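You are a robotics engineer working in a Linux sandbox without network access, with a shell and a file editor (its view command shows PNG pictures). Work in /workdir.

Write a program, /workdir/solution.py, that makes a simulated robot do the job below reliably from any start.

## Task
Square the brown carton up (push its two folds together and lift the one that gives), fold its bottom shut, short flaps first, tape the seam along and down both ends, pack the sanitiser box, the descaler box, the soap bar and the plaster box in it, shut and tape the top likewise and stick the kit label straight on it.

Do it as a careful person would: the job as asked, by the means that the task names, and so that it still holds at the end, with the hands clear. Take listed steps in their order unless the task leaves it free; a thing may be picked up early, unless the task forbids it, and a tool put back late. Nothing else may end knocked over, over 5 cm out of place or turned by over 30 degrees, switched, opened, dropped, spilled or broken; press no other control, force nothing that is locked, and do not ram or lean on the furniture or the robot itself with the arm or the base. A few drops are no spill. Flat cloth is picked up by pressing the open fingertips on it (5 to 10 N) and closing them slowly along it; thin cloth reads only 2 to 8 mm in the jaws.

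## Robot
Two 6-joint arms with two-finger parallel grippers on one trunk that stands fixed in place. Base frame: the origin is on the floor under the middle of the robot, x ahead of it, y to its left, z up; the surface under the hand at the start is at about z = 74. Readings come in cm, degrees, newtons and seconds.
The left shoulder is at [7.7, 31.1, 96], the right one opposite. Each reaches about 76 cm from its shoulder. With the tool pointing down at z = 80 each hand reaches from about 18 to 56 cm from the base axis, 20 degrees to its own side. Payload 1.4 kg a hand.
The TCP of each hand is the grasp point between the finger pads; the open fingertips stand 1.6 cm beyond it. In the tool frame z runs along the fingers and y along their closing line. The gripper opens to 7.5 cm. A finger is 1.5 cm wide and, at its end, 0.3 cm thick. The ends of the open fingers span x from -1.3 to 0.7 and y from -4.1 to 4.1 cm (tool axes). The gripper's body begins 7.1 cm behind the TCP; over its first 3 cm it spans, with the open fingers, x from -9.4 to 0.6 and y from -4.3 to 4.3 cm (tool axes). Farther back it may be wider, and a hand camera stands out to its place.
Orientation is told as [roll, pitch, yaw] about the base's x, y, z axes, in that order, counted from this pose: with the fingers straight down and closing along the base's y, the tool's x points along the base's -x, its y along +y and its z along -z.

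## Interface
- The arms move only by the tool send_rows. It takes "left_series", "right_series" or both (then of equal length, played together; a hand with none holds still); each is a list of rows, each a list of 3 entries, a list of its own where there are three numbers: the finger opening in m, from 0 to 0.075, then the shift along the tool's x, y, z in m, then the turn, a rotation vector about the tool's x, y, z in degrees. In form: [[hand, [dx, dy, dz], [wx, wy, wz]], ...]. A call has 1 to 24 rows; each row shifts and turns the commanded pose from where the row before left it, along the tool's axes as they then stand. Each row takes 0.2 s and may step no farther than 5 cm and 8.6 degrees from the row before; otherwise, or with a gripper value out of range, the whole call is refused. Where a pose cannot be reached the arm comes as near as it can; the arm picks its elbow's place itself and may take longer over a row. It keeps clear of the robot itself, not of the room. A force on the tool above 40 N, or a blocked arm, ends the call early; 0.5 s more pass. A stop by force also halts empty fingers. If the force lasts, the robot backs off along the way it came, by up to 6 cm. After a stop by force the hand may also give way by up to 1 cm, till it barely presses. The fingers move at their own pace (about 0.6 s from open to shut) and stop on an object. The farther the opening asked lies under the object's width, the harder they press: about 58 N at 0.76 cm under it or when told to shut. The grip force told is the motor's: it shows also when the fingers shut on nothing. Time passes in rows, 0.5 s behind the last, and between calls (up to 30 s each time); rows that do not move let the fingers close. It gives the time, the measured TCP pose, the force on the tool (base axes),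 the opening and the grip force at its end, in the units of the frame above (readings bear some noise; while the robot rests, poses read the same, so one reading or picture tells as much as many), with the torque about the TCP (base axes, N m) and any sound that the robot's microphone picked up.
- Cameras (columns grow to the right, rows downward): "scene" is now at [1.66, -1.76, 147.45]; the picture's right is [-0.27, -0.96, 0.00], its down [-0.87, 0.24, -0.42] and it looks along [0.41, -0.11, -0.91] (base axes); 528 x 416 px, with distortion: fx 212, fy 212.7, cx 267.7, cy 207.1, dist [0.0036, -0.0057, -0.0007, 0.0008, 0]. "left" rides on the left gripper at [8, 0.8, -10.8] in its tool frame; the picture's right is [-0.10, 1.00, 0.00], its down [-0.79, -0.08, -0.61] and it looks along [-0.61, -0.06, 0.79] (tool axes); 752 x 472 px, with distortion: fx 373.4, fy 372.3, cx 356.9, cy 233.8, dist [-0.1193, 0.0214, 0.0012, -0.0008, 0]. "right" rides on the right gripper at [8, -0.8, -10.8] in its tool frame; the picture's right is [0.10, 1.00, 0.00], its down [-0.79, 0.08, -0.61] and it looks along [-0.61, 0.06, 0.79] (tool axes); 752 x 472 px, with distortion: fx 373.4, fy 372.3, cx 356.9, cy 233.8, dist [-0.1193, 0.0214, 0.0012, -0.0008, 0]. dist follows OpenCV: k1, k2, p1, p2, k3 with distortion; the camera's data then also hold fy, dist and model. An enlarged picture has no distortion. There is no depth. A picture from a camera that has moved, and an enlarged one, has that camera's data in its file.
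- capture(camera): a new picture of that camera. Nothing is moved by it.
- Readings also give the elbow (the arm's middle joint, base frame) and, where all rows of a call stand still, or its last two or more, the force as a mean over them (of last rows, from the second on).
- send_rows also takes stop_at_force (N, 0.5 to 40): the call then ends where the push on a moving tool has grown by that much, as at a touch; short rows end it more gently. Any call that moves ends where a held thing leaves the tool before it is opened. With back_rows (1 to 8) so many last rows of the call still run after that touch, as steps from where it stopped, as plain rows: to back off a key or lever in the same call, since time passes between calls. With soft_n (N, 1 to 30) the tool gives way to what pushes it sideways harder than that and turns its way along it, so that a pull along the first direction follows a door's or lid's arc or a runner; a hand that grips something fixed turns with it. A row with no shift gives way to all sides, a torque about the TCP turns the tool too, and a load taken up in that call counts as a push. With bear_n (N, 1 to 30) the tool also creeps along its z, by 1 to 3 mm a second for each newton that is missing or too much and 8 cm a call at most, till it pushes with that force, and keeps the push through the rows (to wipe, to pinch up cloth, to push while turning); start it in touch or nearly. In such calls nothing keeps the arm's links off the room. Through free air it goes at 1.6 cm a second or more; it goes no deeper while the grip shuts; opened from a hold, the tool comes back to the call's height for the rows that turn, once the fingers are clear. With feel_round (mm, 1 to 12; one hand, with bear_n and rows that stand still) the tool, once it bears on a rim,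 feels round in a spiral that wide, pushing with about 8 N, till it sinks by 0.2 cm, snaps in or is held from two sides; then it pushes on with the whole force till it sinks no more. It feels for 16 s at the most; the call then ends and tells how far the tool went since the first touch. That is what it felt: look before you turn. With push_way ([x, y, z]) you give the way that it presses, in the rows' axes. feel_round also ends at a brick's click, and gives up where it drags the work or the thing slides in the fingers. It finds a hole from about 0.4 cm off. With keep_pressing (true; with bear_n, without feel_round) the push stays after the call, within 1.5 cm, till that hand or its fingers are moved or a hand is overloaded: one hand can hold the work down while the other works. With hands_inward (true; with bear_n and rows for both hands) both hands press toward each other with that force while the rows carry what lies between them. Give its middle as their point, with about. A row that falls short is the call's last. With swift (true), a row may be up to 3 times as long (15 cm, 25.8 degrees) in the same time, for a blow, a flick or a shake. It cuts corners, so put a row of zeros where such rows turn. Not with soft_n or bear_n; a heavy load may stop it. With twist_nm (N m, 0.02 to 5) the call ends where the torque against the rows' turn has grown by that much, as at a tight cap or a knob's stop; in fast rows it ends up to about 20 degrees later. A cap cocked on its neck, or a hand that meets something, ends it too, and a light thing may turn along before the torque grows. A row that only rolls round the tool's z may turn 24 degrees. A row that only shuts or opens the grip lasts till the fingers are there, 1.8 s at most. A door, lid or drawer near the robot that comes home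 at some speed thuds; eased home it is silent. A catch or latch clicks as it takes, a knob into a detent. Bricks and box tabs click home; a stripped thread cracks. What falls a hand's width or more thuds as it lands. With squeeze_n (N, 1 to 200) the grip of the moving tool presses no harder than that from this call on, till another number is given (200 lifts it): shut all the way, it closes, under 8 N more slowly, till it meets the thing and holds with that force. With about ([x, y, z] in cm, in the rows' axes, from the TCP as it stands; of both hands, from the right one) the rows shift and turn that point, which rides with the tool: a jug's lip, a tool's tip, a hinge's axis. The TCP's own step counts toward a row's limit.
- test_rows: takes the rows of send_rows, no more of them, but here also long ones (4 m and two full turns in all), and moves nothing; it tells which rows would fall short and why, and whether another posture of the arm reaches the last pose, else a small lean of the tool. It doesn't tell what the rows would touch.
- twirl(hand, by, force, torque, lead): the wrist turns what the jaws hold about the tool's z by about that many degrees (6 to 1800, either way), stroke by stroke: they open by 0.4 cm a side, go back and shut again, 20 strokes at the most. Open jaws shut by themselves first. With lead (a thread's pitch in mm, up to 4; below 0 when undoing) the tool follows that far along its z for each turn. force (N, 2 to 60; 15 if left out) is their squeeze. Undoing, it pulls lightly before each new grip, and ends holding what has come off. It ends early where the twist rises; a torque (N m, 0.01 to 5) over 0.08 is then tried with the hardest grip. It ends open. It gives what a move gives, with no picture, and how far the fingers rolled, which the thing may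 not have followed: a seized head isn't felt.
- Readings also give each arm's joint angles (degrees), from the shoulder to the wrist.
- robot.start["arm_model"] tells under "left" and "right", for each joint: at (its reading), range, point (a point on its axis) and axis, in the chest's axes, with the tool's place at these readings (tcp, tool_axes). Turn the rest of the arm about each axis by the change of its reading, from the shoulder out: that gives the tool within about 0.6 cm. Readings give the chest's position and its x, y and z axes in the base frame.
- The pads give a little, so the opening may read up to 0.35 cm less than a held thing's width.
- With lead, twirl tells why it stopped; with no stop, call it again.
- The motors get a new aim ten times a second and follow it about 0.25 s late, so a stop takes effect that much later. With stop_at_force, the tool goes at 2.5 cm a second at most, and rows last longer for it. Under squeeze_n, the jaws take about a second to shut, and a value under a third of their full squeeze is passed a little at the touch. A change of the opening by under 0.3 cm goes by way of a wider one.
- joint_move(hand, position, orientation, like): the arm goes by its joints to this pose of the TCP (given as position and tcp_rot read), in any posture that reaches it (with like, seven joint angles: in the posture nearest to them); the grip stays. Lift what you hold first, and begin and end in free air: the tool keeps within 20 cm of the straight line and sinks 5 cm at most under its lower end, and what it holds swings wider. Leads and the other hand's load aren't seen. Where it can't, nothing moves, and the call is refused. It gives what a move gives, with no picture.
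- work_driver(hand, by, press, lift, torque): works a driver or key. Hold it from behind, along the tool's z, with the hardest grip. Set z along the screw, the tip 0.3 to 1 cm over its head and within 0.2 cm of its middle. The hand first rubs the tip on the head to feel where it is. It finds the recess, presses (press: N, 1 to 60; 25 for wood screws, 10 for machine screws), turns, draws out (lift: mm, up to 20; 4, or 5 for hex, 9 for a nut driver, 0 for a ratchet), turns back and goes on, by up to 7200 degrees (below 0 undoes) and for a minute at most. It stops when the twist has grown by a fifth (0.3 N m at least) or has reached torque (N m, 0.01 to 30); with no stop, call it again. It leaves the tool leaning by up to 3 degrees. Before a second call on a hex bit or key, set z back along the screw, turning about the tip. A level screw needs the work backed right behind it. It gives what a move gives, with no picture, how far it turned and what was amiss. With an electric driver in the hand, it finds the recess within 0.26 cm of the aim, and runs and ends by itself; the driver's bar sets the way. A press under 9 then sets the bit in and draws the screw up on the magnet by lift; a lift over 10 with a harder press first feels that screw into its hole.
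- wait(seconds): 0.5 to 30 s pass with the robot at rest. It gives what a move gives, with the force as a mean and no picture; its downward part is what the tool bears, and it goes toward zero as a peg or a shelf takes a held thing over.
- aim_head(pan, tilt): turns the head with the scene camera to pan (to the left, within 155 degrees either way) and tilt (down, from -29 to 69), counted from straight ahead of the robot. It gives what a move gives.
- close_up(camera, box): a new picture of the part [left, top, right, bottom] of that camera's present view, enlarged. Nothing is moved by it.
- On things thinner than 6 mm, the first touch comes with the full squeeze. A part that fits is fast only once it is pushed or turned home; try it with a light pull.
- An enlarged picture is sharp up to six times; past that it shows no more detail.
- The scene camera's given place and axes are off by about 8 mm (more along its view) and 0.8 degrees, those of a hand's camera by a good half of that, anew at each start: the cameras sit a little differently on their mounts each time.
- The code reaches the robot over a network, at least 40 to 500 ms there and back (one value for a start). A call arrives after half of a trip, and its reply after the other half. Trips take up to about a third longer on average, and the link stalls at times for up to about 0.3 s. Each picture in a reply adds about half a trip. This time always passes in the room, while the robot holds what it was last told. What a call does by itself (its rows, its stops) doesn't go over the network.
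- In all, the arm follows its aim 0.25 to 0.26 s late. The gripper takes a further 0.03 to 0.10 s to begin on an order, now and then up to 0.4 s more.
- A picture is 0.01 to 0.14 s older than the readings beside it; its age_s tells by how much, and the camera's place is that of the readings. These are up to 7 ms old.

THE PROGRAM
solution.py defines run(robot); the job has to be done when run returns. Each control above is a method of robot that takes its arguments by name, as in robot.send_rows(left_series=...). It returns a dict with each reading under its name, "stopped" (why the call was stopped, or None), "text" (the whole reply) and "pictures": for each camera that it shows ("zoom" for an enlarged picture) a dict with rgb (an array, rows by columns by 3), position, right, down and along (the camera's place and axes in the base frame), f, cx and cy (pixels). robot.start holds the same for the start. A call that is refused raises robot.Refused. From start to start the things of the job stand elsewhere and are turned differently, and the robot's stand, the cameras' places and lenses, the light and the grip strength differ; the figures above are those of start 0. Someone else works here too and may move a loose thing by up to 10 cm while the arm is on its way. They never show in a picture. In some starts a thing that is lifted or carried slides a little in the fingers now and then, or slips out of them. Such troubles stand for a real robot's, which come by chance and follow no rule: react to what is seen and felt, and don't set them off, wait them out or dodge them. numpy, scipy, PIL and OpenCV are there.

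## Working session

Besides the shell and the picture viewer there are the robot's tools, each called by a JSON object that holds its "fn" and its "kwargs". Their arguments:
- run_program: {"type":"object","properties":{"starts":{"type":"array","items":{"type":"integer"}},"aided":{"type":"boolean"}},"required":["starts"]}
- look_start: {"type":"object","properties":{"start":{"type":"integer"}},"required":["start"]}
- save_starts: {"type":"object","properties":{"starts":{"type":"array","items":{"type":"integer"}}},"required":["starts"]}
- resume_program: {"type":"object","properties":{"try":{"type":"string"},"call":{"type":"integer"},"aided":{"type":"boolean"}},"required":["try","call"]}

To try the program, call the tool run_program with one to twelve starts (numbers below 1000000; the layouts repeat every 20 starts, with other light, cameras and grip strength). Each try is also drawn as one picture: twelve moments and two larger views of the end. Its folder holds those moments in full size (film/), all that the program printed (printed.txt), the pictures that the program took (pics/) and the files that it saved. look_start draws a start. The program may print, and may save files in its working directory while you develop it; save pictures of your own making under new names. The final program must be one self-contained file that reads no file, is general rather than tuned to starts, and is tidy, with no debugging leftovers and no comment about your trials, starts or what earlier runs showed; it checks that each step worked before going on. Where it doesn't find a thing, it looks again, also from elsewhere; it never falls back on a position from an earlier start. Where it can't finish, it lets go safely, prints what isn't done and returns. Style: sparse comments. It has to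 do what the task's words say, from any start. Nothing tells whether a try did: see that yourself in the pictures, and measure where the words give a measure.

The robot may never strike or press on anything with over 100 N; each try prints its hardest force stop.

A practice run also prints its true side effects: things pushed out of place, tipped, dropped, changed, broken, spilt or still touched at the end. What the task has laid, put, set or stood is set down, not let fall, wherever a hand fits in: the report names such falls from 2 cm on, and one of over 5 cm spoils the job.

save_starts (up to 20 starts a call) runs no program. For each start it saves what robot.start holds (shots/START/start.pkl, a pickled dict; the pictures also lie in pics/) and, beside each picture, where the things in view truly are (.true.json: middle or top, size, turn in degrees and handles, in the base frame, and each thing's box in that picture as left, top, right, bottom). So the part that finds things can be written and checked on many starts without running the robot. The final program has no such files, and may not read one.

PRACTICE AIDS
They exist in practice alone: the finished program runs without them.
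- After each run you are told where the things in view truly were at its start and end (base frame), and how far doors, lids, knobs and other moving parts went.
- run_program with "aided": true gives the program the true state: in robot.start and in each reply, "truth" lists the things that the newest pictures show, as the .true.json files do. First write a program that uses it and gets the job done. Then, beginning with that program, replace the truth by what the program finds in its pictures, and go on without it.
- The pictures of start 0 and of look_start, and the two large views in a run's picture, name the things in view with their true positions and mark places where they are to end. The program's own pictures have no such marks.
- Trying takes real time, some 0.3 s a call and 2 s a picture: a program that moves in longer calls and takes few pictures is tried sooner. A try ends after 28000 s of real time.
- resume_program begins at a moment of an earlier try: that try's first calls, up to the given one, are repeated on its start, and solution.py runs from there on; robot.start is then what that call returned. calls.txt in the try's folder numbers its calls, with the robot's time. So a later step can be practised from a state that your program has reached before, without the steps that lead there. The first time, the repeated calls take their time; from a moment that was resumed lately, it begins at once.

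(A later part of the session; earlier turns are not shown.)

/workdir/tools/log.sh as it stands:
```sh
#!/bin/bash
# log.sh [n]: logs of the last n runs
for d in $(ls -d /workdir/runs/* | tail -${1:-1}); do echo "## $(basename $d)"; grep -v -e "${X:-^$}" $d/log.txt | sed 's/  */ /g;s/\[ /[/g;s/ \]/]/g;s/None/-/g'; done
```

```bash
cd /workdir; X="box#\|bar#\|label#" tools/log.sh 1
```

```text
## 112_start0
resumed /workdir/runs/107_start0/states.pkl 10
== 10 tape call 287 t 0
 tape gun#1 [38.1 -55.8] -20 err [-0.6 0.3] 0
 291 R [9.9 -36.5 10.2] err [-0.4 -0. -0.5] [0. 1. 0.] F [-3. 2. -1.] o 4.96 ld 1.1 fbf=51 rw=89 rbf=88 lbf=88 lw=89 C[44.3 -18.9 86.1] -23 up[-0. -0. -1.]
 293 R [9.9 -36.5 7.2] err [-0.4 -0.1 -0.3] [0. 1. 0.] F [0. -0. 1.] o 4.96 ld 0.9 fbf=51 rw=89 rbf=88 lbf=88 lw=89 C[44.3 -18.9 86.1] -23 up[-0. -0. -1.]
 294 R [9.9 -36.5 7.2] err [0.1 0. -0.3] [-0. -0. -0.] F [-2. 1. -0.] o 4.96 ld 0.7 fbf=51 rw=89 rbf=88 lbf=88 lw=89 C[44.3 -18.9 86.1] -23 up[-0. -0. -1.]
 295 R [9.9 -36.5 7.2] err [-0. -0.1 -0.] [-0. 0. -0.] F [-2. 1. -0.] o 4.96 ld 0.3 fbf=51 rw=89 rbf=88 lbf=88 lw=89 C[44.3 -18.9 86.1] -23 up[-0. -0. -1.]
 296 R [9.9 -36.5 2.2] err [-0.3 -0.2 0.1] [-0. 0. -0.] F [0. 1. 2.] o 4.96 ld 1.2 fbf=51 rw=89 rbf=88 lbf=88 lw=89 C[44.3 -18.9 86.1] -23 up[-0. -0. -1.]
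 297 R [9.9 -36.5 2.2] err [-0. 0.1 -0.3] [0. -0. -0.] F [-2. 1. 1.] o 4.96 ld 0.7 rw=89 fbf=51 rbf=88 lbf=88 lw=89 C[44.3 -18.9 86.1] -23 up[-0. -0. -1.]
 298 R [9.9 -36.5 2.2] err [0.1 0. -0.] [0. -0. 0.] F [1. -0. -1.] o 4.96 ld 1.3 rw=89 fbf=51 rbf=88 lbf=88 lw=89 C[44.3 -18.9 86.1] -23 up[-0. -0. -1.]
 299 R [9.9 -36.5 2.2] err [0.1 0.1 0.] [0. -0. 1.] F [2. -0. -1.] o 2.17 ld 1.3 rw=89 fbf=51 rbf=88 lbf=88 lw=89 C[44.3 -18.9 86.1] -23 up[-0. -0. -1.]
 300 R [9.9 -36.5 5.2] err [0. 0.1 -0.2] [0. 0. 1.] F [-1. 1. -5.] o 2.17 ld 3.7 fbf=51 rw=89 rbf=88 lbf=88 lw=89 C[44.3 -18.9 86.1] -23 up[-0. -0. -1.]
 301 R [12.3 -35. 5.2] err [0.1 -0.3 0.4] [-1. -0. -0.] F [-2. 3. -4.] o 2.17 ld 1.6 rw=89 fbf=51 rbf=88 lbf=88 lw=89 C[44.3 -18.9 86.1] -23 up[-0. -0. -1.]
 302 R [12.3 -35. 4.2] err [0.1 -0.3 0.4] [-1. -0. 0.] F [-1. -1. -3.] o 2.17 ld 1.3 rw=89 fbf=51 rbf=88 lbf=88 lw=89 C[44.3 -18.9 86.1] -23 up[-0. -0. -1.]
 303 R [12.3 -35. 4.2] err [0. -0.1 -0.2] [-0. -0. 0.] F [-0. 1. -3.] o 2.17 ld 1.3 rw=89 fbf=51 rbf=88 lbf=88 lw=89 C[44.3 -18.9 86.1] -23 up[-0. -0. -1.]
 304 R [12.3 -35. 4.2] err [-0.2 0. -0.2] [0. 0. 0.] F [-3. 2. -3.] o 2.17 ld 1.7 rw=89 fbf=51 rbf=88 lbf=88 lw=89 C[44.3 -18.9 86.1] -23 up[-0. -0. -1.]
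 305 R [12.3 -35. 2.2] err [0. 0.1 -0.2] [0. -0. -0.] F [-2. -2. 5.] o 2.17 ld 1.7 rw=89 fbf=51 rbf=88 lbf=88 lw=89 C[44.3 -18.9 86.1] -23 up[-0. -0. -1.]
 306 R [12.3 -35. 2.2] err [0.1 -0. -0.1] [0. -0. -0.] F [1. 0. -1.] o 4.98 ld 1.8 rw=89 fbf=51 rbf=88 lbf=88 lw=89 C[44.3 -18.9 86.1] -23 up[-0. -0. -1.]
 307 R [12.3 -35. 10.2] err [0.6 0.2 0.1] [0. -1. -0.] F [0. -1. -0.] o 4.98 ld 1.1 fbf=51 rw=89 rbf=88 lbf=88 lw=89 C[44.3 -18.9 86.1] -23 up[-0. -0. -1.]
 308 R [-6.6 -33. 28.] err [-0. -0.1 0.2] [-1. -0. 1.] F [1. -0. 1.] o 4.98 ld 0.8 fbf=51 lbf=88 lw=89 rbf=88 bbf=50 rw=89 C[44.3 -18.9 86.1] -23 up[-0. 0. -1.]
 tape gun#3 [40.9 -57.3] 29 err [-0.7 0.1] -1
 see#4 inv [45 -19 -22 89 82 49 87 50] m=0.96 err [-0.2 -0.1 -0.1] -0.3 88.9 [88, 50, 88, 51]
 311 R [13.6 -33.8 10.2] err [-0.1 0.2 0.] [-0. -0. 1.] F [-2. 3. 0.] o 4.98 ld 0.8 fbf=51 rw=89 rbf=88 lbf=88 lw=89 bbf=50 C[44.3 -18.9 86.1] -23 up[0. 0. -1.]
 313 R [13.6 -33.8 7.2] err [-0.3 0.3 -0.1] [1. 0. -0.] F [-0. 0. 1.] o 4.98 ld 0.8 rw=89 fbf=51 rbf=88 lbf=88 lw=89 C[44.3 -18.9 86.1] -23 up[-0. -0. -1.]
 314 R [13.6 -33.8 7.2] err [0. 0. -0.1] [-0. -0. -0.] F [-1. 2. 0.] o 4.98 ld 0.9 rw=89 fbf=51 rbf=88 lbf=88 lw=89 C[44.3 -18.9 86.1] -23 up[-0. -0. -1.]
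 315 R [13.6 -33.8 2.2] err [-0.3 0. 0.] [-0. 0. 0.] F [-1. 1. 3.] o 4.97 ld 1.3 rw=89 fbf=51 rbf=88 lbf=88 lw=89 C[44.3 -18.9 86.1] -23 up[-0. -0. -1.]
 316 R [13.6 -33.8 2.2] err [-0.1 -0.1 0.1] [-0. 0. -0.] F [-1. 2. 3.] o 4.98 ld 0.8 rw=89 fbf=51 rbf=88 lbf=88 lw=89 C[44.3 -18.9 86.1] -23 up[-0. -0. -1.]
 317 R [13.6 -33.8 2.2] err [0. -0.1 0.1] [0. -0. -0.] F [-2. 2. 3.] o 2.17 ld 0.8 rw=89 fbf=51 rbf=88 lbf=88 lw=89 C[44.3 -18.9 86.1] -23 up[-0. -0. -1.]
 318 R [13.6 -33.8 14.2] err [0.1 -0.1 -0.2] [0. -0. -1.] F [1. -0. -6.] o 2.17 ld 4.2 fbf=51 rw=89 rbf=88 lbf=88 bbf=50 lw=89 C[44.3 -18.9 86.1] -23 up[0. 0. -1.]
 322 R [11.9 0.7 38.7] err [0.1 0.2 0.] [0. -1. 0.] F [-3. 0. -6.] o 2.16 ld 3.4 rbf=88 bbf=50 fbf=51 rw=89 lbf=88 bw=91 lw=89 C[44.3 -18.9 86.1] -23 up[0. 0. -1.]
 gun #6 droop 1.2 err handle [-0.2 -0.2 0.2] centre [-0.4 -0.1 0.2] roller b -0.1 -24.0 90
 325 L [-6.9 0.8 26.8] err [-0.3 -0.1 -0.2] [0. 0. -0.] F [-2. 2. -1.] o 5.96 ld 1.0 lbf=88 bbf=50 fbf=51 lw=89 rbf=88 bw=91 rw=89 C[44.3 -18.9 86.1] -23 up[-0. 0. -1.]
 327 L [-6.9 0.8 24.8] err [-0.2 -0.2 -0.3] [0. -0. 0.] F [-2. 4. -2.] o 5.96 ld 0.6 lbf=88 bbf=50 fbf=51 lw=89 rbf=88 bw=91 rw=89 C[44.3 -18.9 86.1] -23 up[-0. 0. -1.]
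 328 L [-6.9 0.8 24.8] err [-0. 0. 0.4] [-0. 0. -0.] F [-3. 3. -2.] o 5.96 ld 0.8 lbf=88 bbf=50 fbf=51 lw=89 rbf=88 bw=91 rw=89 C[44.3 -18.9 86.1] -23 up[-0. 0. -1.]
 329 L [-6.9 0.8 24.8] err [-0.2 -0.2 -0.1] [0. 0. -0.] F [1. 0. 1.] o 5.96 ld 1.3 lbf=88 bbf=50 fbf=51 lw=89 rbf=88 bw=91 rw=89 C[44.3 -18.9 86.1] -23 up[-0. 0. -1.]
 330 L [-6.7 0.7 19.] err [-0.4 -0.7 0.1] [-0. 1. -1.] F [-2. 0. 14.] o 5.91 ld 9.5 lbf=90 fbf=89 lw=89 bbf=90 bw=91 rbf=90 rw=89 C[44.3 -18.9 86.1] -23 up[-0. -0. -1.]
 331 R [9.4 0.7 32.5] err [-0.1 -0.1 -0.2] [1. 1. -0.] F [4. -1. -3.] o 2.16 ld 4.1 lbf=90 fbf=89 lw=89 bbf=90 bw=91 rbf=90 rw=89 C[44.3 -18.9 86.1] -23 up[-0. -0. -1.]
 331 L [-6.7 0.7 19.] err [-0.4 -0.7 0.1] [-0. 1. -1.] F [-3. -1. 16.] o 5.91 ld 9.5
 roll [13. -4.2] is [12.6 -0.1 -4.5] b -0.4 F [4. -3.] C [-0.2 -0.1] L [-6.4 -0.3] [-2. 16.]
 332 R [9.4 0.7 32.5] err [-0.1 0.1 -0.2] [0. 0. 0.] F [0. 0. -5.] o 2.16 ld 5.4 lbf=90 fbf=89 lw=89 bbf=90 bw=91 rbf=90 rw=89 C[44.3 -18.9 86.1] -23 up[-0. -0. -1.]
 333 R [9.4 0.7 32.5] err [0. -0.1 -0.2] [0. 0. -0.] F [1. 1. -5.] o 2.16 ld 5.5 lbf=90 fbf=89 lw=89 bbf=90 bw=91 rbf=90 rw=89 C[44.3 -18.9 86.1] -23 up[-0. -0. -1.]
 334 R [7.8 0.7 32.5] err [0.6 -0.1 -0.1] [-0. -1. -1.] F [3. -1. -3.] o 2.16 ld 3.8 lbf=90 fbf=89 lw=89 bbf=90 bw=91 rbf=90 rw=89 C[44.3 -18.9 86.1] -23 up[-0. -0. -1.]
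 334 L [-6.7 0.7 19.] err [-0.4 -0.7 0.1] [-0. 1. -1.] F [-2. 1. 15.] o 5.91 ld 9.5
 roll [11.4 -4.2] is [12.3 -0.2 -4.2] b -0.6 F [3. -3.] C [-0.2 -0.1] L [-6.4 -0.3] [-2. 15.]
 335 R [7.8 0.7 32.5] err [0.2 -0. -0.2] [1. 1. -1.] F [10. -3. -3.] o 2.16 ld 6.4 lbf=90 fbf=89 lw=89 bbf=90 bw=91 rbf=90 rw=89 C[44.3 -18.9 86.1] -23 up[-0. -0. -1.]
 335 L [-6.7 0.7 19.] err [-0.2 -0.7 0.2] [-1. 1. -1.] F [-4. 1. 16.] o 5.91 ld 8.2
 roll [11.4 -4.2] is [11.3 0. -4.4] b -0.6 F [11. -3.] C [-0.2 -0.1] L [-6.2 -0.3] [-5. 16.]
 336 right hand out of reach, approached as far as the arm can: row 1 (row 1: the arm would meet the other arm; short by 0.8 cm and 3.0 degrees)
 336 R [7.7 0.7 32.5] err [0.2 -0. -0.2] [1. 1. -1.] F [10. -3. -3.] o 2.16 ld 8.2 lbf=90 fbf=89 lw=89 bbf=90 bw=91 rbf=90 rw=89 C[44.3 -18.9 86.1] -23 up[-0. -0. -1.]
 336 L [-6.7 0.7 19.] err [-0.2 -0.7 0.2] [-1. 1. -1.] F [-6. 2. 14.] o 5.91 ld 7.9
 roll [11.3 -4.2] is [11.3 0. -4.4] b -0.5 F [11. -3.] C [-0.2 -0.1] L [-6.2 -0.3] [-7. 14.]
 337 heard: rip
 337 R [7.7 0.7 35.7] err [0.1 0. -0.2] [0. -0. -1.] F [6. -3. -6.] o 2.16 ld 6.2 lbf=90 fbf=89 lw=89 bbf=90 bw=91 rbf=90 rw=89 C[44.3 -18.9 86.1] -23 up[-0. -0. -1.]
 337 L [-6.7 0.7 19.] err [-0.2 -0.7 0.2] [-1. 1. -1.] F [-6. 2. 13.] o 5.91 ld 8.2
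 roll [11.3 -1.] is [11.4 0. -1.2] b -0.4 F [7. -6.] C [-0.2 -0.1] L [-6.2 -0.3] [-7. 13.]
 338 R [7.7 0.7 36.3] err [0.2 -0. -0.] [-0. -1. -1.] F [1. -0. -6.] o 2.16 ld 3.4 lbf=90 fbf=89 lw=89 bbf=90 bw=91 rbf=90 rw=89 C[44.3 -18.9 86.1] -23 up[-0. 0. -1.]
 338 L [-6.7 0.7 19.] err [-0.4 -0.7 0.2] [-1. 1. -1.] F [-3. 1. 14.] o 5.91 ld 9.0
 roll [11.3 -0.4] is [11.9 -0. -0.4] b -0.5 F [1. -6.] C [-0.2 -0.1] L [-6.4 -0.3] [-3. 14.]
 339 R [7.7 0.7 36.9] err [0.2 -0. -0.2] [-0. -1. -1.] F [0. -1. -6.] o 2.16 ld 3.1 lbf=90 fbf=89 lw=89 bbf=90 bw=91 rbf=90 rw=89 C[44.3 -18.9 86.1] -23 up[-0. 0. -1.]
 339 L [-6.7 0.7 19.] err [-0.4 -0.7 0.2] [-1. 1. -1.] F [-3. 0. 15.] o 5.91 ld 9.0
 roll [11.3 0.2] is [11.8 -0.1 0.1] b -0.4 F [0. -6.] C [-0.2 -0.1] L [-6.4 -0.3] [-3. 15.]
 340 R [7.7 0.7 37.5] err [-0.2 0.1 -0.2] [-0. -0. -1.] F [-1. -0. -6.] o 2.16 ld 2.6 lbf=90 fbf=89 lw=89 bbf=90 bw=91 rbf=90 rw=89 C[44.3 -18.9 86.1] -23 up[-0. 0. -1.]
 340 L [-6.7 0.7 19.] err [-0.4 -0.7 0.2] [-1. 1. -1.] F [-2. 0. 15.] o 5.91 ld 9.0
 roll [11.3 0.8] is [11.2 -0. 0.6] b -0.3 F [-1. -6.] C [-0.2 -0.1] L [-6.4 -0.3] [-2. 15.]
 341 R [7.7 0.7 38.1] err [-0.5 0. -0.2] [0. 1. -1.] F [-2. 1. -6.] o 2.16 ld 2.5 lbf=90 fbf=89 lw=89 bbf=90 bw=91 rbf=90 rw=89 C[44.3 -18.9 86.1] -23 up[-0. 0. -1.]
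 341 L [-6.7 0.7 19.] err [-0.4 -0.7 0.2] [-1. 1. -1.] F [-2. 0. 14.] o 5.91 ld 9.0
 roll [11.3 1.4] is [10.4 -0.1 1.2] b -0.5 F [-2. -6.] C [-0.2 -0.1] L [-6.4 -0.3] [-2. 14.]
 342 heard: rip
 342 R [5.5 0.7 37.9] err [0.4 -0.2 -0.3] [-1. -1. -1.] F [2. 0. 4.] o 2.16 ld 2.1 lbf=90 fbf=90 lw=89 bbf=90 bw=91 rbf=90 rw=89 C[44.3 -18.9 86.1] -23 up[-0. 0. -1.]
 342 L [-6.7 0.7 19.] err [-0.5 -0.7 0.1] [-0. 1. -1.] F [-2. -0. 15.] o 5.97 ld 9.4
 roll [9.1 1.2] is [10. -0.3 1.] b -0.4 F [2. 4.] C [-0.2 -0.1] L [-6.5 -0.3] [-2. 15.]
 343 R [2.7 0.7 37.7] err [1.3 -0.4 -0.3] [-2. -3. -2.] F [2. 0. 2.] o 2.16 ld 2.7 lbf=90 fbf=90 lw=89 bbf=90 bw=91 rbf=90 rw=89 C[44.3 -18.9 86.1] -23 up[-0. -0. -1.]
 343 L [-6.7 0.7 19.] err [-0.5 -0.7 0.1] [-1. 1. -1.] F [-0. -1. 15.] o 5.97 ld 9.4
 roll [6.3 1.] is [8.9 -0.8 1.] b -1.2 F [2. 2.] C [-0.2 -0.] L [-6.5 -0.3] [0. 15.]
 344 L [-6.7 6.7 22.] err [-0.2 0. -0.3] [1. 1. -0.] F [3. -2. 1.] o 5.93 ld 1.1 lbf=90 bbf=90 bw=91 lw=89 fbf=90 rbf=90 C[44.3 -18.9 86.1] -23 up[-0. -0. -1.]
 STOP 346 stopped in row 3 (left hand): the arm was blocked; the commanded pose is now the measured 
 346 L [0.3 5.9 18.2] err [-0.4 -0.5 0.6] [-2. 1. -1.] F [0. 1. 2.] o 0.0 ld 0.0 bbf=90 bw=91 rbf=90 lbf=90 fbf=90 rw=89 lw=89 C[44.3 -18.9 86.1] -23 up[0. 0. -1.]
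 347 heard: rip
 STOP 347 stopped in row 5 (left hand): the arm was blocked; the commanded pose is now the measured 
 347 L [0.3 5.9 18.2] err [-0.4 -0.5 0.6] [-1. 1. -1.] F [-0. 1. 2.] o 0.0 ld 0.0 bbf=90 bw=91 rbf=90 lbf=90 fbf=90 rw=89 lw=89 C[44.3 -18.9 86.1] -23 up[0. 0. -1.]
 347 R [2.7 0.7 37.7] err [0.6 -0.1 -0.] [-1. -1. -1.] F [1. -1. 1.] o 2.16 ld 0.0
 348 L [0.3 5.9 18.2] err [-0.3 -0.2 0.2] [-0. 1. -1.] F [-3. 1. 9.] o 0.0 ld 8.0 bbf=90 bw=91 rbf=90 lbf=90 fbf=90 rw=89 lw=89 C[44.3 -18.9 86.1] -23 up[0. 0. -1.]
 348 R [2.7 0.7 37.7] err [0.3 -0. -0.1] [-0. -0. -1.] F [3. -1. 4.] o 2.16 ld 2.8
 349 heard: rip, rip, rip, rip
 350 heard: rip, rip
 350 R [-20.4 0.7 34.2] err [-0.1 -0.1 0.] [1. 0. -0.] F [2. 0. 3.] o 2.16 ld 3.0 bbf=90 bw=91 rbf=90 lbf=90 fbf=90 rw=89 lw=89 C[44.3 -18.9 86.1] -23 up[0. 0. -1.]
 350 L [0.3 5.9 18.2] err [-0.3 -0.3 0.2] [-0. 1. -1.] F [-3. 1. 8.] o 0.0 ld 7.9
 roll [-8.7 1.] is [-8.9 0.1 0.9] b 0.1 F [2. 3.] C [-0.2 -0.1] L [0.7 4.7] [-3. 8.]
 351 R [-21.1 0.7 34.1] err [0.3 -0.1 0.5] [2. -0. -1.] F [0. -1. 0.] o 2.16 ld 0.3 bbf=90 bw=91 rbf=90 lbf=90 fbf=90 rw=89 lw=89 C[44.3 -18.9 86.1] -23 up[0. 0. -1.]
 351 L [0.3 5.9 18.2] err [-0.3 -0.3 0.2] [-0. 1. -1.] F [-4. 2. 10.] o 0.0 ld 8.0
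 roll [-9.4 0.9] is [-9.2 0.2 1.3] b -0.0 F [0. 0.] C [-0.2 -0.1] L [0.7 4.7] [-4. 10.]
 352 R [-21.7 0.7 34.1] err [-0.4 -0.1 -0.2] [2. 2. 0.] F [0. 1. -2.] o 2.16 ld 0.6 bbf=90 bw=91 rbf=90 lbf=90 fbf=90 rw=89 lw=89 C[44.3 -18.9 86.1] -23 up[0. 0. -1.]
 352 L [0.3 5.9 18.2] err [-0.3 -0.3 0.2] [-0. 1. -1.] F [-3. 0. 10.] o 0.0 ld 8.0
 roll [-10. 0.9] is [-11.2 0.1 0.2] b 0.3 F [-0. -2.] C [-0.2 -0.1] L [0.7 4.7] [-3. 10.]
 353 heard: rip
 353 R [-22.9 0.7 32.3] err [0.8 -0.5 0.1] [-0. -1. -2.] F [-4. 2. -3.] o 2.16 ld 5.0 bbf=90 bw=91 rbf=90 lbf=90 fbf=90 rw=89 lw=89 C[44.9 -19. 86.1] -21 up[0. 0. -1.]
 353 L [0.3 5.9 18.2] err [-0.1 -0.2 0.2] [-0. -0. -0.] F [1. -1. 8.] o 0.0 ld 8.0
 roll [-11.2 -0.9] is [-10.3 -1. -0.7] b -0.6 F [-5. -3.] C [0.3 0.1] L [0.9 4.8] [1. 8.]
 354 heard: rip
 STOP 354 stopped in row 13 (left hand): the arm was blocked; the commanded pose is now the measured
 354 R [-21.9 0.7 28.1] err [0.3 -0.9 -1.6] [-3. 1. -1.] F [-0. 0. -3.] o 2.16 ld 0.0 bbf=90 bw=91 lbf=90 rbf=90 fbf=90 lw=89 rw=89 C[46.1 -19. 86.1] -17 up[0. 0. -1.]
 354 L [0.3 5.9 18.2] err [0.5 -0. 0.6] [-1. -1. 1.] F [-0. 1. 3.] o 0.0 ld 0.0
 355 L [0.3 5.9 18.2] err [0.3 -0. 0.3] [-0. -1. 0.] F [2. -2. 7.] o 0.0 ld 7.1 bbf=90 bw=91 lbf=90 rbf=90 fbf=90 lw=89 rw=89 C[46.2 -19. 86.1] -16 up[0. 0. -1.]
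 355 R [-21.9 0.7 28.1] err [0.8 -0.5 -0.4] [-2. -1. -2.] F [-4. -0. -6.] o 2.16 ld 5.7
 roll [-10.3 -5.1] is [-9. -1.4 -5.1] b -0.9 F [-4. -6.] C [1.6 0.5] L [1.3 5.] [3. 7.]
 356 heard: snap
 356 R [-19. 0.7 29.9] err [1.9 -0.7 0.5] [-2. -4. -5.] F [-8. 0. -5.] o 2.16 ld 5.6 bbf=90 bw=91 lbf=90 fbf=90 rbf=90 lw=89 rw=89 C[48.4 -19.5 86.1] -11 up[0. 0. -1.]
 356 L [0.3 5.9 18.2] err [0.3 0. 0.3] [-0. -1. 0.] F [2. -1. 7.] o 0.0 ld 7.2
 roll [-10.3 -5.1] is [-7.1 -1.6 -3.8] b -1.7 F [-7. -5.] C [3.9 0.9] L [1.3 5.] [2. 7.]
 357 R [-20.2 0.7 40.8] err [-0.1 0. 1.4] [3. -2. -0.] F [-2. 0. -6.] o 2.16 ld 2.4 bbf=90 bw=91 lbf=90 fbf=90 rbf=90 lw=89 rw=89 C[48.4 -19.5 86.1] -11 up[0. 0. -1.]
 357 L [0.3 5.9 18.2] err [0.4 0.1 0.3] [-0. -1. 0.] F [-0. 0. 8.] o 0.0 ld 7.0
 roll [-13.3 5.] is [-13. 1. 6.5] b 1.0 F [-2. -6.] C [3.8 0.9] L [1.4 5.1] [-0. 8.]
 358 L [0.3 12.9 22.2] err [-0.1 0.2 -0.8] [1. 0. 0.] F [-0. -0. -2.] o 0.0 ld 2.5 bbf=90 bw=91 lbf=90 rbf=90 fbf=90 lw=89 rw=89 C[48.3 -19.2 86.1] -12 up[0. 0. -1.]
 360 L [-42. 54.1 28.] err [-0.3 -0.2 0.7] [1. 0. 0.] F [2. -0. 1.] o 0.0 ld 0.9 lbf=90 lw=89 bbf=90 fbf=90 bw=91 rbf=90 C[48.3 -19.3 86.1] -12 up[-0. -0. -1.]
 365 R [13.6 -33.8 14.2] err [0.5 0.5 0.8] [2. -2. -1.] F [-2. 2. -4.] o 2.16 ld 1.7 fbf=90 rbf=90 rw=89 lbf=90 lw=89 bbf=90 C[48.3 -19.2 86.1] -11 up[-0. 0. -1.]
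 366 R [13.6 -33.8 4.2] err [0.6 0.9 0.8] [2. -3. -1.] F [-1. -1. -4.] o 2.16 ld 0.9 fbf=90 rw=89 rbf=90 lbf=90 lw=89 C[48.3 -19.3 86.1] -11 up[-0. -0. -1.]
 367 R [13.6 -33.8 4.2] err [0.3 0.7 0.2] [1. -2. -0.] F [-1. 3. -3.] o 2.16 ld 1.6 fbf=90 rw=89 rbf=90 lw=89 lbf=90 C[48.3 -19.3 86.1] -11 up[-0. -0. -1.]
 368 R [13.6 -33.8 4.2] err [0.2 0.6 0.2] [1. -2. 1.] F [-1. 2. -4.] o 2.16 ld 1.8 fbf=90 rw=89 rbf=90 lw=89 lbf=90 C[48.3 -19.3 86.1] -11 up[-0. -0. -1.]
 369 R [13.6 -33.8 2.2] err [0.5 0.2 0.1] [-0. -2. 0.] F [-0. 1. 2.] o 2.16 ld 2.5 fbf=90 rw=89 rbf=90 lw=89 lbf=90 C[48.3 -19.3 86.1] -11 up[-0. -0. -1.]
 370 R [13.6 -33.8 2.2] err [0.5 0.2 0.1] [-0. -2. 1.] F [-0. 1. 3.] o 5.0 ld 2.5 fbf=90 rw=89 rbf=90 lw=89 lbf=90 C[48.3 -19.3 86.1] -11 up[-0. -0. -1.]
 371 R [13.6 -33.8 10.2] err [0.5 -0.1 0.4] [-1. -2. 1.] F [0. 1. -1.] o 5.0 ld 1.7 fbf=90 rw=89 rbf=90 lbf=90 lw=89 C[48.3 -19.3 86.1] -11 up[-0. -0. -1.]
 372 R [-6.6 -33. 28.] err [-0.2 -0.4 0.4] [0. -1. 0.] F [2. -1. 1.] o 5.0 ld 0.8 fbf=90 lbf=90 lw=89 bbf=90 rbf=90 C[48.3 -19.3 86.1] -11 up[-0. -0. -1.]
 see#8 inv [49 -19 -11 89 90 85 90 89] m=0.93 err [-0.3 0. -0.1] 0.3 88.8 [90, 90, 90, 90]
 taped#9 True
!! tape, try 1: the strip may not have stuck to the far wall
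< truncated lines 128-147 >
...90 R [-0.3 -8.6 11.7] err [-0.2 0.1 -0.5] [-0. -0. 0.] F [0. -6. -2.] o 0.01 ld 1.7
 391 L [-0.8 8.3 12.6] err [-0.3 -0.1 -0.6] [0. 0. -0.] F [2. 5. -1.] o 0.0 ld 4.4 bw=91 bbf=90 fbf=90 lbf=90 rbf=90 lw=89 rw=89 C[48.3 -19. 86.8] -13 up[-0. -0. -1.]
 391 R [-0.3 -8.6 12.7] err [-0.4 0.1 -0.6] [0. 1. 0.] F [-1. -4. -2.] o 0.01 ld 2.1
 392 L [-0.8 8.3 13.6] err [-0.1 -0.1 -0.2] [-0. -0. 0.] F [1. 5. -2.] o 0.0 ld 4.6 bw=91 bbf=90 fbf=90 lbf=90 rbf=90 lw=89 rw=89 C[48.6 -19.1 88.3] -12 up[0. -0. -1.]
 392 R [-0.3 -8.6 13.7] err [0. 0.1 -0.1] [-0. 0. 0.] F [0. -4. -1.] o 0.01 ld 2.0
 393 L [-0.8 8.3 13.6] err [-0.1 -0.1 -0.2] [0. -0. 0.] F [1. 5. -2.] o 0.0 ld 4.6 bw=91 bbf=90 fbf=90 lbf=90 rbf=90 lw=89 rw=89 C[48.6 -19.1 88.3] -12 up[0. -0. -1.]
 393 R [-0.3 -8.6 13.7] err [0. 0.1 -0.1] [-0. -0. 0.] F [-0. -5. -1.] o 0.01 ld 1.9
 394 L [-2.7 8.5 12.6] err [0.1 -0.2 -0.] [0. -1. 0.] F [4. 2. -0.] o 0.0 ld 3.5 bw=91 bbf=90 fbf=90 lbf=90 rbf=90 lw=89 rw=89 C[45.6 -18.5 87.2] -22 up[0.1 -0.1 -1.]
 394 R [-4.2 -8.4 12.7] err [-0.4 0.1 -0.4] [0. 1. 0.] F [-0. -6. -1.] o 0.01 ld 1.6
 395 L [-4.6 8.5 12.6] err [-0.3 -0.2 -0.7] [1. 0. -0.] F [3. 3. -2.] o 0.0 ld 3.4 bw=91 bbf=90 fbf=90 lbf=90 rbf=90 lw=89 rw=89 C[43. -17.8 87.2] -25 up[-0. -0.1 -1.]
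 395 R [-8.1 -8.1 12.7] err [0.2 -0.1 0.1] [-0. -1. 0.] F [0. -5. -1.] o 0.01 ld 1.4
 396 L [-4.6 8.5 11.3] err [0.1 -0.3 0.4] [-0. -1. -0.] F [2. 3. 1.] o 0.0 ld 2.6 bw=91 bbf=90 fbf=90 lbf=90 rbf=90 lw=89 rw=89 C[43. -18. 86.5] -27 up[0. -0. -1.]
 396 R [-8.1 -8.1 11.4] err [-0. -0.1 -0.3] [-0. 0. -0.] F [-2. -4. 1.] o 0.01 ld 1.1
 397 L [-4.6 8.5 11.3] err [0. 0.2 -0.1] [-0. -1. -0.] F [0. -1. 0.] o 0.0 ld 1.4 bw=91 bbf=90 fbf=90 lbf=90 lw=89 rbf=90 rw=89 C[43. -18. 86.1] -27 up[-0. -0. -1.]
 397 R [-8.1 -8.1 11.4] err [-0.1 -0.2 -0.5] [-1. 0. -0.] F [-1. -2. 0.] o 0.01 ld 0.4
 398 L [-3.1 14.8 16.3] err [-0. -0.1 -0.4] [0. -1. -0.] F [-1. -1. -1.] o 0.0 ld 1.9 bw=91 bbf=90 fbf=90 lbf=90 rbf=90 lw=89 rw=89 C[43. -18. 86.1] -27 up[-0. -0. -1.]
 398 R [-9.6 -14.4 16.4] err [0.2 0. -0.] [-0. -1. 0.] F [1. 1. -1.] o 0.01 ld 0.9
 399 L [-42.7 51.9 28.] err [-0.1 -0.2 0.1] [0. 0. -0.] F [1. 1. 1.] o 0.0 ld 0.8 fbf=90 lbf=90 rbf=90 lw=89 bbf=90 rw=89 C[43. -17.9 86.1] -27 up[-0. 0. -1.]
 400 R [-3.3 -33.5 28.] err [0.1 0. -0.1] [-0. -0. 0.] F [0. 1. -1.] o 0.01 ld 1.0 fbf=90 lbf=90 rbf=90 lw=89 bbf=90 rw=89 C[42.9 -17.9 86.1] -27 up[-0. -0. -1.]
 see#13 inv [43 -18 -26 88 90 84 90 88] m=0.98 err [-0.2 -0. -0.1] -0.5 88.8 [90, 90, 90, 90]
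 402 R [18.7 -32.6 10.2] err [-0.2 0.1 -0.] [-0. -0. 1.] F [-1. 2. 1.] o 4.97 ld 0.8 rw=89 fbf=90 rbf=90 bbf=90 lbf=90 C[43. -17.9 86.1] -27 up[0. 0. -1.]
 404 R [18.7 -32.6 7.2] err [-0.5 0.2 -0.2] [1. 0. -0.] F [-1. 0. 1.] o 4.97 ld 0.7 rw=89 fbf=90 rbf=90 bbf=90 lbf=90 C[43. -17.9 86.1] -27 up[0. 0. -1.]
 405 R [18.7 -32.6 7.2] err [0.1 -0.2 -0.2] [-1. -0. 0.] F [-2. 3. 0.] o 4.97 ld 0.8 rw=89 fbf=90 rbf=90 bbf=90 lbf=90 C[43. -17.9 86.1] -27 up[0. 0. -1.]
 406 R [18.7 -32.6 7.2] err [-0.2 0.1 -0.2] [0. 1. 0.] F [-2. 2. 0.] o 4.97 ld 0.5 rw=89 fbf=90 rbf=90 bbf=90 lbf=90 C[43. -17.9 86.1] -27 up[0. 0. -1.]
 407 R [18.7 -32.6 2.2] err [-0.4 0.1 0.] [0. 0. 0.] F [0. -0. 2.] o 4.96 ld 1.3 rw=89 fbf=90 rbf=90 bbf=90 C[43. -17.9 86.2] -27 up[-0. 0. -1.]
 408 R [18.7 -32.6 2.2] err [0. 0. 0.2] [-0. -0. 0.] F [-2. 2. 3.] o 4.96 ld 1.1 rw=89 fbf=90 rbf=90 bbf=90 C[43. -17.9 86.2] -27 up[-0. 0. -1.]
 409 R [18.7 -32.6 2.2] err [0.1 0.2 0.1] [0. -0. 0.] F [-2. 2. 3.] o 2.19 ld 1.0 rw=89 fbf=90 rbf=90 bbf=90 C[43. -17.9 86.2] -27 up[-0. 0. -1.]
 410 R [18.7 -32.6 14.2] err [0. 0.1 -0.3] [0. 0. -0.] F [0. -1. -5.] o 2.19 ld 4.4 rw=89 fbf=90 rbf=90 bbf=90 lbf=90 C[43. -17.9 86.1] -27 up[0. 0. -1.]
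 414 R [11.9 0.7 38.7] err [-0.1 0.1 0.] [1. -0. 1.] F [-4. 0. -6.] o 2.19 ld 3.8 rbf=90 bbf=90 fbf=90 rw=89 lbf=90 bw=91 lw=89 C[43. -17.9 86.1] -27 up[0. 0. -1.]
 gun #15 droop 0.7 err handle [-0.3 -0.1 0.2] centre [-0.4 -0.2 0.1] roller b -0.3 -26.0 90
 417 L [-5.5 0.7 26.8] err [-0.1 -0.1 -0.4] [0. 0. -0.] F [-2. 3. -1.] o 6.01 ld 0.8 lbf=90 bbf=90 fbf=90 lw=89 rbf=90 bw=91 rw=89 C[43. -18. 86.1] -27 up[-0. -0. -1.]
 419 L [-5.4 0.7 24.8] err [0.1 -0.1 -0.2] [-0. -0. 0.] F [-1. 3. -1.] o 6.01 ld 0.6 lbf=90 bbf=90 fbf=90 lw=89 rbf=90 bw=91 rw=89 C[43. -18. 86.1] -27 up[-0. -0. -1.]
 420 L [-5.4 0.7 24.8] err [-0.3 0. -0.4] [1. 1. -0.] F [-2. 3. -1.] o 6.01 ld 0.5 lbf=90 bbf=90 fbf=90 lw=89 rbf=90 bw=91 rw=89 C[43. -18. 86.1] -27 up[-0. -0. -1.]
 421 L [-5.4 0.7 24.8] err [0.3 -0.1 0.] [-1. -0. -0.] F [-2. 1. 0.] o 6.01 ld 0.5 lbf=90 bbf=90 fbf=90 lw=89 rbf=90 bw=91 rw=89 C[43. -18. 86.1] -27 up[-0. -0. -1.]
 422 L [-5.2 0.7 19.] err [-1. 0.4 0.2] [1. 2. -0.] F [-4. 4. 11.] o 6.01 ld 6.4 lbf=90 bbf=90 fbf=90 lw=89 bw=91 rbf=90 rw=89 C[42.9 -18.1 86.1] -27 up[-0. 0. -1.]
 423 R [9.4 0.7 32.5] err [-0. -0.1 -0.3] [0. 1. -0.] F [3. -0. -3.] o 2.19 ld 4.3 lbf=90 bbf=90 fbf=90 lw=89 bw=91 rbf=90 rw=89 C[42.9 -18.1 86.1] -27 up[-0. 0. -1.]
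 423 L [-5.2 0.7 19.] err [-1. 0.4 0.2] [1. 2. -0.] F [-3. 4. 11.] o 6.01 ld 6.4
 roll [13. -4.2] is [12.7 -0.1 -4.5] b -0.6 F [3. -3.] C [-0.2 -0.2] L [-5.5 0.8] [-5. 11.]
 424 R [9.4 0.7 32.5] err [-0.1 -0. -0.2] [0. 0. -0.] F [3. -0. -4.] o 2.19 ld 4.5 lbf=90 bbf=90 fbf=90 lw=89 bw=91 rbf=90 rw=89 C[42.9 -18.1 86.1] -27 up[-0. 0. -1.]
 425 R [9.4 0.7 32.5] err [-0.1 0.1 0.1] [0. -0. 1.] F [2. -0. -5.] o 2.19 ld 5.7 lbf=90 bbf=90 fbf=90 lw=89 bw=91 rbf=90 rw=89 C[42.9 -18.1 86.1] -27 up[-0. 0. -1.]
 426 R [7.8 0.7 32.5] err [0.4 0. 0.5] [-0. -1. -0.] F [3. -1. -3.] o 2.19 ld 3.7 lbf=90 bbf=90 fbf=90 lw=89 bw=91 rbf=90 rw=89 C[42.9 -18.1 86.1] -27 up[-0. 0. -1.]
 426 L [-5.2 0.7 19.] err [-1. 0.4 0.2] [1. 2. 0.] F [-4. 4. 12.] o 6.01 ld 6.4
 roll [11.4 -4.2] is [12.2 0.1 -3.6] b -0.2 F [3. -3.] C [-0.2 -0.2] L [-5.5 0.8] [-5. 12.]
 STOP 427 stopped in row 8 (left hand): the arm was blocked (hand on something outside); the command
 427 R [7.8 0.7 32.5] err [0.4 -0.2 0.1] [-0. -0. -1.] F [1. 0. -4.] o 2.19 ld 0.0 lbf=90 bbf=90 fbf=90 lw=89 bw=91 rbf=90 rw=89 C[42.9 -18.1 86.1] -27 up[-0. 0. -1.]
 427 L [-5.2 0.7 19.] err [-1. 0.3 0.5] [1. 2. -0.] F [-2. 2. 4.] o 6.01 ld 0.0
!! tape, try 2: a move was stopped: stopped in row 8 (left hand): the arm was blocked (hand on something outside); the commanded pose is now the measured one
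 428 L [-6.2 1. 19.5] err [0. -0. 0.] [-0. 0. -0.] F [-1. 1. 2.] o 6.01 ld 0.0 lbf=90 bbf=90 fbf=90 lw=89 bw=91 rbf=90 rw=89 C[42.9 -18.1 86.1] -27 up[-0. 0. -1.]
 428 R [8.2 0.5 32.6] err [0. -0. -0.] [-0. 0. -0.] F [2. 0. -3.] o 2.19 ld 0.1
 432 R [18.7 -32.6 14.2] err [0.2 0.7 0.] [1. -0. 0.] F [-1. 2. -4.] o 2.19 ld 2.0 lbf=90 bbf=90 fbf=90 lw=89 bw=91 rbf=90 rw=89 C[42.9 -18.1 86.1] -27 up[-0. 0. -1.]
 433 R [18.7 -32.6 4.2] err [0.2 0.9 -0.] [1. -0. 0.] F [0. -0. -3.] o 2.19 ld 1.3 lbf=90 bbf=90 fbf=90 lw=89 bw=91 rbf=90 rw=89 C[42.9 -18.1 86.1] -27 up[-0. 0. -1.]
 434 R [18.7 -32.6 4.2] err [0.4 0.4 0.] [-0. -1. 1.] F [1. -2. -4.] o 2.19 ld 2.6 lbf=90 bbf=90 fbf=90 lw=89 bw=91 rbf=90 rw=89 C[42.9 -18.1 86.1] -27 up[-0. 0. -1.]
 435 R [18.7 -32.6 4.2] err [0. 0. -0.1] [0. -0. 0.] F [1. -2. -4.] o 2.19 ld 2.5 lbf=90 bbf=90 fbf=90 lw=89 bw=91 rbf=90 rw=89 C[42.9 -18.1 86.1] -27 up[-0. 0. -1.]
 436 R [18.7 -32.6 2.2] err [0.1 -0.1 0.1] [-0. -0. 0.] F [1. -1. 4.] o 2.19 ld 2.4 lbf=90 bbf=90 fbf=90 lw=89 bw=91 rbf=90 rw=89 C[42.9 -18.1 86.1] -27 up[-0. 0. -1.]
 437 R [18.7 -32.6 2.2] err [-0. -0.2 -0.1] [-1. 0. 0.] F [0. -0. 3.] o 4.97 ld 2.1 lbf=90 bbf=90 fbf=90 lw=89 bw=91 rbf=90 rw=89 C[42.9 -18.1 86.1] -27 up[-0. 0. -1.]
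 438 R [18.7 -32.6 10.2] err [0.6 -0.4 -0.5] [-1. 0. 0.] F [0. -0. -0.] o 4.97 ld 1.8 lbf=90 bbf=90 fbf=90 lw=89 bw=91 rbf=90 rw=89 C[42.9 -18.1 86.1] -27 up[-0. 0. -1.]
 439 R [-2.6 -33.6 28.] err [0.1 -0.1 -0.] [-0. 0. -0.] F [2. -1. 1.] o 4.97 ld 1.0 lbf=90 bbf=90 fbf=90 lw=89 bw=91 rbf=90 rw=89 C[42.9 -18.1 86.1] -27 up[-0. 0. -1.]
 441 L [-6.2 1. 19.5] err [0.1 -0. 0.1] [-0. -0. 0.] F [0. -0. 1.] o 7.47 ld 0.1 lbf=90 bbf=90 fbf=90 lw=89 bw=91 rbf=90 rw=89 C[42.9 -18.2 86.1] -27 up[-0. -0. -1.]
 442 L [-9. 2.1 26.7] err [0.1 -0. -0.5] [0. 0. 0.] F [-0. 1. -2.] o 7.47 ld 1.9 lbf=90 bbf=90 fbf=90 lw=89 bw=91 rbf=90 rw=89 C[42.8 -18.2 86.1] -27 up[-0. -0. -1.]
 443 L [-44.2 50.7 28.] err [-0.1 -0.2 0.3] [1. -0. 0.] F [1. 1. -0.] o 7.47 ld 0.6 fbf=90 lbf=90 rbf=90 lw=89 bbf=90 rw=89 C[42.8 -18.1 86.1] -27 up[-0. 0. -1.]
 tape gun#17 [42.7 -58.1] 34 err [-0.6 0.1] 0
 see#18 inv [43 -18 -26 89 90 84 90 88] m=0.98 err [-0.2 0. -0.1] -0.4 88.8 [90, 90, 90, 90]
 447 R [19.4 -32.3 10.2] err [-0.1 0.1 0.1] [-0. -0. 1.] F [-2. 3. 0.] o 4.97 ld 0.8 rw=89 rbf=90 fbf=90 bbf=90 lbf=90 C[42.8 -18.1 86.1] -27 up[0. 0. -1.]
 449 R [19.4 -32.3 7.2] err [-0.4 0.2 -0.2] [1. 0. -0.] F [0. -0. 1.] o 4.97 ld 0.8 rw=89 rbf=90 fbf=90 bbf=90 lbf=90 C[42.8 -18.1 86.1] -27 up[0. 0. -1.]
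 450 R [19.4 -32.3 7.2] err [0.3 -0.2 0.1] [-1. -0. 0.] F [-3. 2. 0.] o 4.97 ld 0.9 rw=89 rbf=90 fbf=90 bbf=90 lbf=90 C[42.8 -18.1 86.1] -27 up[0. 0. -1.]
 451 R [19.4 -32.3 7.2] err [-0.2 0.1 -0.1] [0. 0. 0.] F [0. 1. 1.] o 4.97 ld 1.2 rw=89 rbf=90 fbf=90 bbf=90 lbf=90 C[42.8 -18.1 86.1] -27 up[0. 0. -1.]
 452 R [19.4 -32.3 2.2] err [-0.3 0. 0.1] [0. -0. 0.] F [0. -1. 3.] o 4.97 ld 1.1 rw=89 rbf=90 fbf=90 bbf=90 C[42.8 -18.1 86.2] -27 up[-0. 0. -1.]
 453 R [19.4 -32.3 2.2] err [0.2 0. 0.1] [-0. -0. -0.] F [-2. 1. 2.] o 4.97 ld 1.1 rw=89 rbf=90 fbf=90 bbf=90 C[42.8 -18.1 86.2] -27 up[-0. 0. -1.]
 454 R [19.4 -32.3 2.2] err [0.2 -0.2 0.1] [-1. -0. -0.] F [-1. 1. 1.] o 4.97 ld 1.2 rw=89 rbf=90 fbf=90 bbf=90 C[42.8 -18.1 86.2] -27 up[-0. 0. -1.]
 455 R [19.4 -32.3 2.2] err [0.1 -0.3 0.] [-1. 0. 0.] F [-2. 2. 4.] o 2.15 ld 1.1 rw=89 rbf=90 fbf=90 bbf=90 C[42.8 -18.1 86.2] -27 up[-0. 0. -1.]
 456 R [19.4 -32.3 14.2] err [-0.1 -0.4 -0.5] [-2. 1. 0.] F [0. 1. -6.] o 2.15 ld 4.3 rw=89 fbf=90 rbf=90 bbf=90 lbf=90 C[42.8 -18.1 86.1] -27 up[0. 0. -1.]
 460 R [11.9 0.7 38.7] err [-0.2 0.1 0.] [1. -0. 1.] F [-2. 0. -5.] o 2.15 ld 3.9 rbf=90 bbf=90 fbf=90 rw=89 lbf=90 bw=91 lw=89 C[42.8 -18.1 86.1] -27 up[0. 0. -1.]
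 gun #20 droop 2.0 err handle [-0.2 -0.2 0.2] centre [-0.5 -0.2 0.1] roller b -0.3 -29.0 90
 463 L [-5.5 0.7 26.8] err [-0. -0. -0.4] [0. 0. -0.] F [-3. 2. -2.] o 5.98 ld 0.8 lbf=90 bbf=90 fbf=90 lw=89 rbf=90 bw=91 rw=89 C[42.8 -18.2 86.1] -27 up[-0. -0. -1.]
 465 L [-5.4 0.7 24.8] err [0.1 -0.1 -0.3] [-0. 0. 0.] F [-2. 3. -2.] o 5.98 ld 0.6 lbf=90 bbf=90 fbf=90 lw=89 rbf=90 bw=91 rw=89 C[42.8 -18.2 86.1] -27 up[-0. -0. -1.]
 466 L [-5.4 0.7 24.8] err [-0.1 -0. -0.2] [0. 1. 0.] F [-1. 1. -2.] o 5.98 ld 1.5 lbf=90 bbf=90 fbf=90 lw=89 rbf=90 bw=91 rw=89 C[42.8 -18.2 86.1] -27 up[-0. -0. -1.]
 467 L [-5.4 0.7 24.8] err [0.1 0.1 -0.2] [0. 0. 0.] F [3. -3. 1.] o 5.98 ld 1.4 lbf=90 bbf=90 fbf=90 lw=89 rbf=90 bw=91 rw=89 C[42.8 -18.2 86.1] -27 up[-0. -0. -1.]
 468 L [-5.2 0.7 19.] err [-1.2 0.4 0.3] [2. 2. -0.] F [-3. 6. 12.] o 5.98 ld 6.3 lbf=90 bbf=90 fbf=90 lw=89 bw=91 rbf=90 rw=89 C[42.8 -18.2 86.1] -27 up[-0. -0. -1.]
 469 R [9.4 0.7 32.5] err [-0. 0.1 -0.2] [0. 1. -0.] F [3. -1. -3.] o 2.15 ld 4.2 lbf=90 bbf=90 fbf=90 lw=89 bw=91 rbf=90 rw=89 C[42.8 -18.2 86.1] -27 up[-0. 0. -1.]
 469 L [-5.2 0.7 19.] err [-1.2 0.4 0.2] [2. 2. -0.] F [-4. 5. 11.] o 5.98 ld 6.3
 roll [13. -4.2] is [12.6 0. -4.5] b -0.2 F [4. -3.] C [-0.2 -0.] L [-5.8 0.8] [-6. 11.]
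 470 R [9.4 0.7 32.5] err [-0. -0.1 0.1] [0. -0. -0.] F [2. -1. -3.] o 2.15 ld 4.1 lbf=90 bbf=90 fbf=90 lw=89 bw=91 rbf=90 rw=89 C[42.8 -18.2 86.1] -27 up[-0. 0. -1.]
 471 R [7.8 0.7 32.5] err [0.4 -0. 0.4] [-0. -1. -1.] F [4. -0. -3.] o 2.15 ld 3.6 lbf=90 bbf=90 fbf=90 lw=89 bw=91 rbf=90 rw=89 C[42.8 -18.2 86.1] -27 up[-0. 0. -1.]
 471 L [-5.2 0.7 19.] err [-1.2 0.4 0.2] [2. 2. -0.] F [-4. 4. 11.] o 5.98 ld 6.3
 roll [11.4 -4.2] is [12.2 -0. -3.7] b -0.4 F [4. -3.] C [-0.2 -0.] L [-5.8 0.8] [-5. 11.]
 472 right hand out of reach, approached as far as the arm can: row 8 (row 8: the arm would meet the other arm; short by 0.9 cm and 3.0 degrees)
 472 R [7.8 0.7 32.5] err [0.1 0. 0.4] [0. -0. -1.] F [9. -3. -3.] o 2.15 ld 6.2 lbf=90 bbf=90 fbf=90 lw=89 bw=91 rbf=90 rw=89 C[42.8 -18.2 86.1] -27 up[-0. 0. -1.]
 472 L [-5.2 0.7 19.] err [-1.1 0.4 0.2] [2. 2. -0.] F [-6. 6. 14.] o 5.98 ld 6.5
 roll [11.4 -4.2] is [11.5 0.1 -3.8] b -0.4 F [9. -3.] C [-0.2 -0.1] L [-5.7 0.8] [-8. 14.]
 STOP 473 stopped in row 2 (left hand): the arm was blocked (hand on something outside); the command
 473 R [7.9 0.7 32.5] err [0.3 -0.2 0.1] [-1. -0. -2.] F [2. 0. -3.] o 2.15 ld 0.0 lbf=90 bbf=90 fbf=90 lw=89 bw=91 rbf=90 rw=89 C[42.8 -18.2 86.1] -27 up[-0. 0. -1.]
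 473 L [-5.2 0.7 19.] err [-1.2 0.3 0.5] [2. 2. -0.] F [-2. 2. 4.] o 5.98 ld 0.0
!! tape, try 3: a move was stopped: stopped in row 2 (left hand): the arm was blocked (hand on something outside); the commanded pose is now the measured one
 474 L [-6.4 1. 19.5] err [-0. -0. 0.] [-0. 0. -0.] F [-1. 2. 3.] o 5.98 ld 0.0 lbf=90 bbf=90 fbf=90 lw=89 bw=91 rbf=90 rw=89 C[42.8 -18.2 86.1] -27 up[-0. 0. -1.]
 474 R [8.2 0.5 32.6] err [0. -0. -0.] [-0. 0. -0.] F [1. -1. -2.] o 2.15 ld 0.1
 478 R [19.4 -32.3 14.2] err [0.1 0.8 -0.1] [1. 0. 0.] F [-2. 3. -4.] o 2.15 ld 2.2 lbf=90 bbf=90 fbf=90 lw=89 bw=91 rbf=90 rw=89 C[42.8 -18.2 86.1] -27 up[-0. -0. -1.]
 479 R [19.4 -32.3 4.2] err [0.1 0.7 0.1] [1. -0. 1.] F [0. -0. -4.] o 2.15 ld 1.3 lbf=90 bbf=90 fbf=90 lw=89 bw=91 rbf=90 rw=89 C[42.8 -18.2 86.1] -27 up[-0. -0. -1.]
 480 R [19.4 -32.3 4.2] err [0.2 0.4 0.1] [0. -1. 1.] F [-1. 0. -2.] o 2.15 ld 1.0 lbf=90 bbf=90 fbf=90 lw=89 bw=91 rbf=90 rw=89 C[42.8 -18.2 86.1] -27 up[-0. -0. -1.]
 481 R [19.4 -32.3 4.2] err [-0.3 0.4 -0.3] [0. 0. 0.] F [1. -1. -3.] o 2.15 ld 1.0 lbf=90 bbf=90 fbf=90 lw=89 bw=91 rbf=90 rw=89 C[42.8 -18.2 86.1] -27 up[-0. -0. -1.]
 482 R [19.4 -32.3 2.2] err [-0.2 0.2 -0.] [-0. 0. 0.] F [0. 1. 5.] o 2.15 ld 2.0 lbf=90 bbf=90 fbf=90 lw=89 bw=91 rbf=90 rw=89 C[42.8 -18.2 86.1] -27 up[-0. -0. -1.]
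 483 R [19.4 -32.3 2.2] err [-0.1 0.2 -0.1] [-0. 0. -0.] F [0. 1. 3.] o 4.98 ld 2.0 lbf=90 bbf=90 fbf=90 lw=89 bw=91 rbf=90 rw=89 C[42.8 -18.2 86.1] -27 up[-0. -0. -1.]
 484 R [19.4 -32.3 10.2] err [0.4 -0. -0.2] [-1. 0. -0.] F [-1. 0. -1.] o 4.98 ld 1.6 lbf=90 bbf=90 fbf=90 lw=89 bw=91 rbf=90 rw=89 C[42.8 -18.2 86.1] -27 up[-0. -0. -1.]
 485 R [-2.4 -33.3 28.] err [-0.1 -0.1 -0.] [-0. 0. -0.] F [2. -2. 2.] o 4.98 ld 0.8 lbf=90 bbf=90 fbf=90 lw=89 bw=91 rbf=90 rw=89 C[42.8 -18.2 86.1] -27 up[-0. -0. -1.]
 487 L [-6.4 1. 19.5] err [0. -0. 0.1] [-0. -0. 0.] F [1. 0. 1.] o 7.53 ld 0.1 lbf=90 bbf=90 fbf=90 lw=89 bw=91 rbf=90 rw=89 C[42.5 -18.5 86.1] -26 up[-0. -0. -1.]
 488 L [-9.2 2.1 26.7] err [0.2 -0. -0.5] [0. 0. 0.] F [-0. -0. -1.] o 7.53 ld 2.0 lbf=90 bbf=90 fbf=90 lw=89 bw=91 rbf=90 rw=89 C[42.5 -18.5 86.1] -26 up[0. 0. -1.]
 489 L [-44.3 50.9 28.] err [-0.1 -0.2 0.3] [1. -0. 0.] F [1. 1. 1.] o 7.53 ld 0.6 fbf=90 lbf=90 rbf=90 lw=89 bbf=90 rw=89 C[42.4 -18.5 86.1] -26 up[-0. -0. -1.]
GAVE UP 'tape' failed 3 times
== end call 490 t 1148
```

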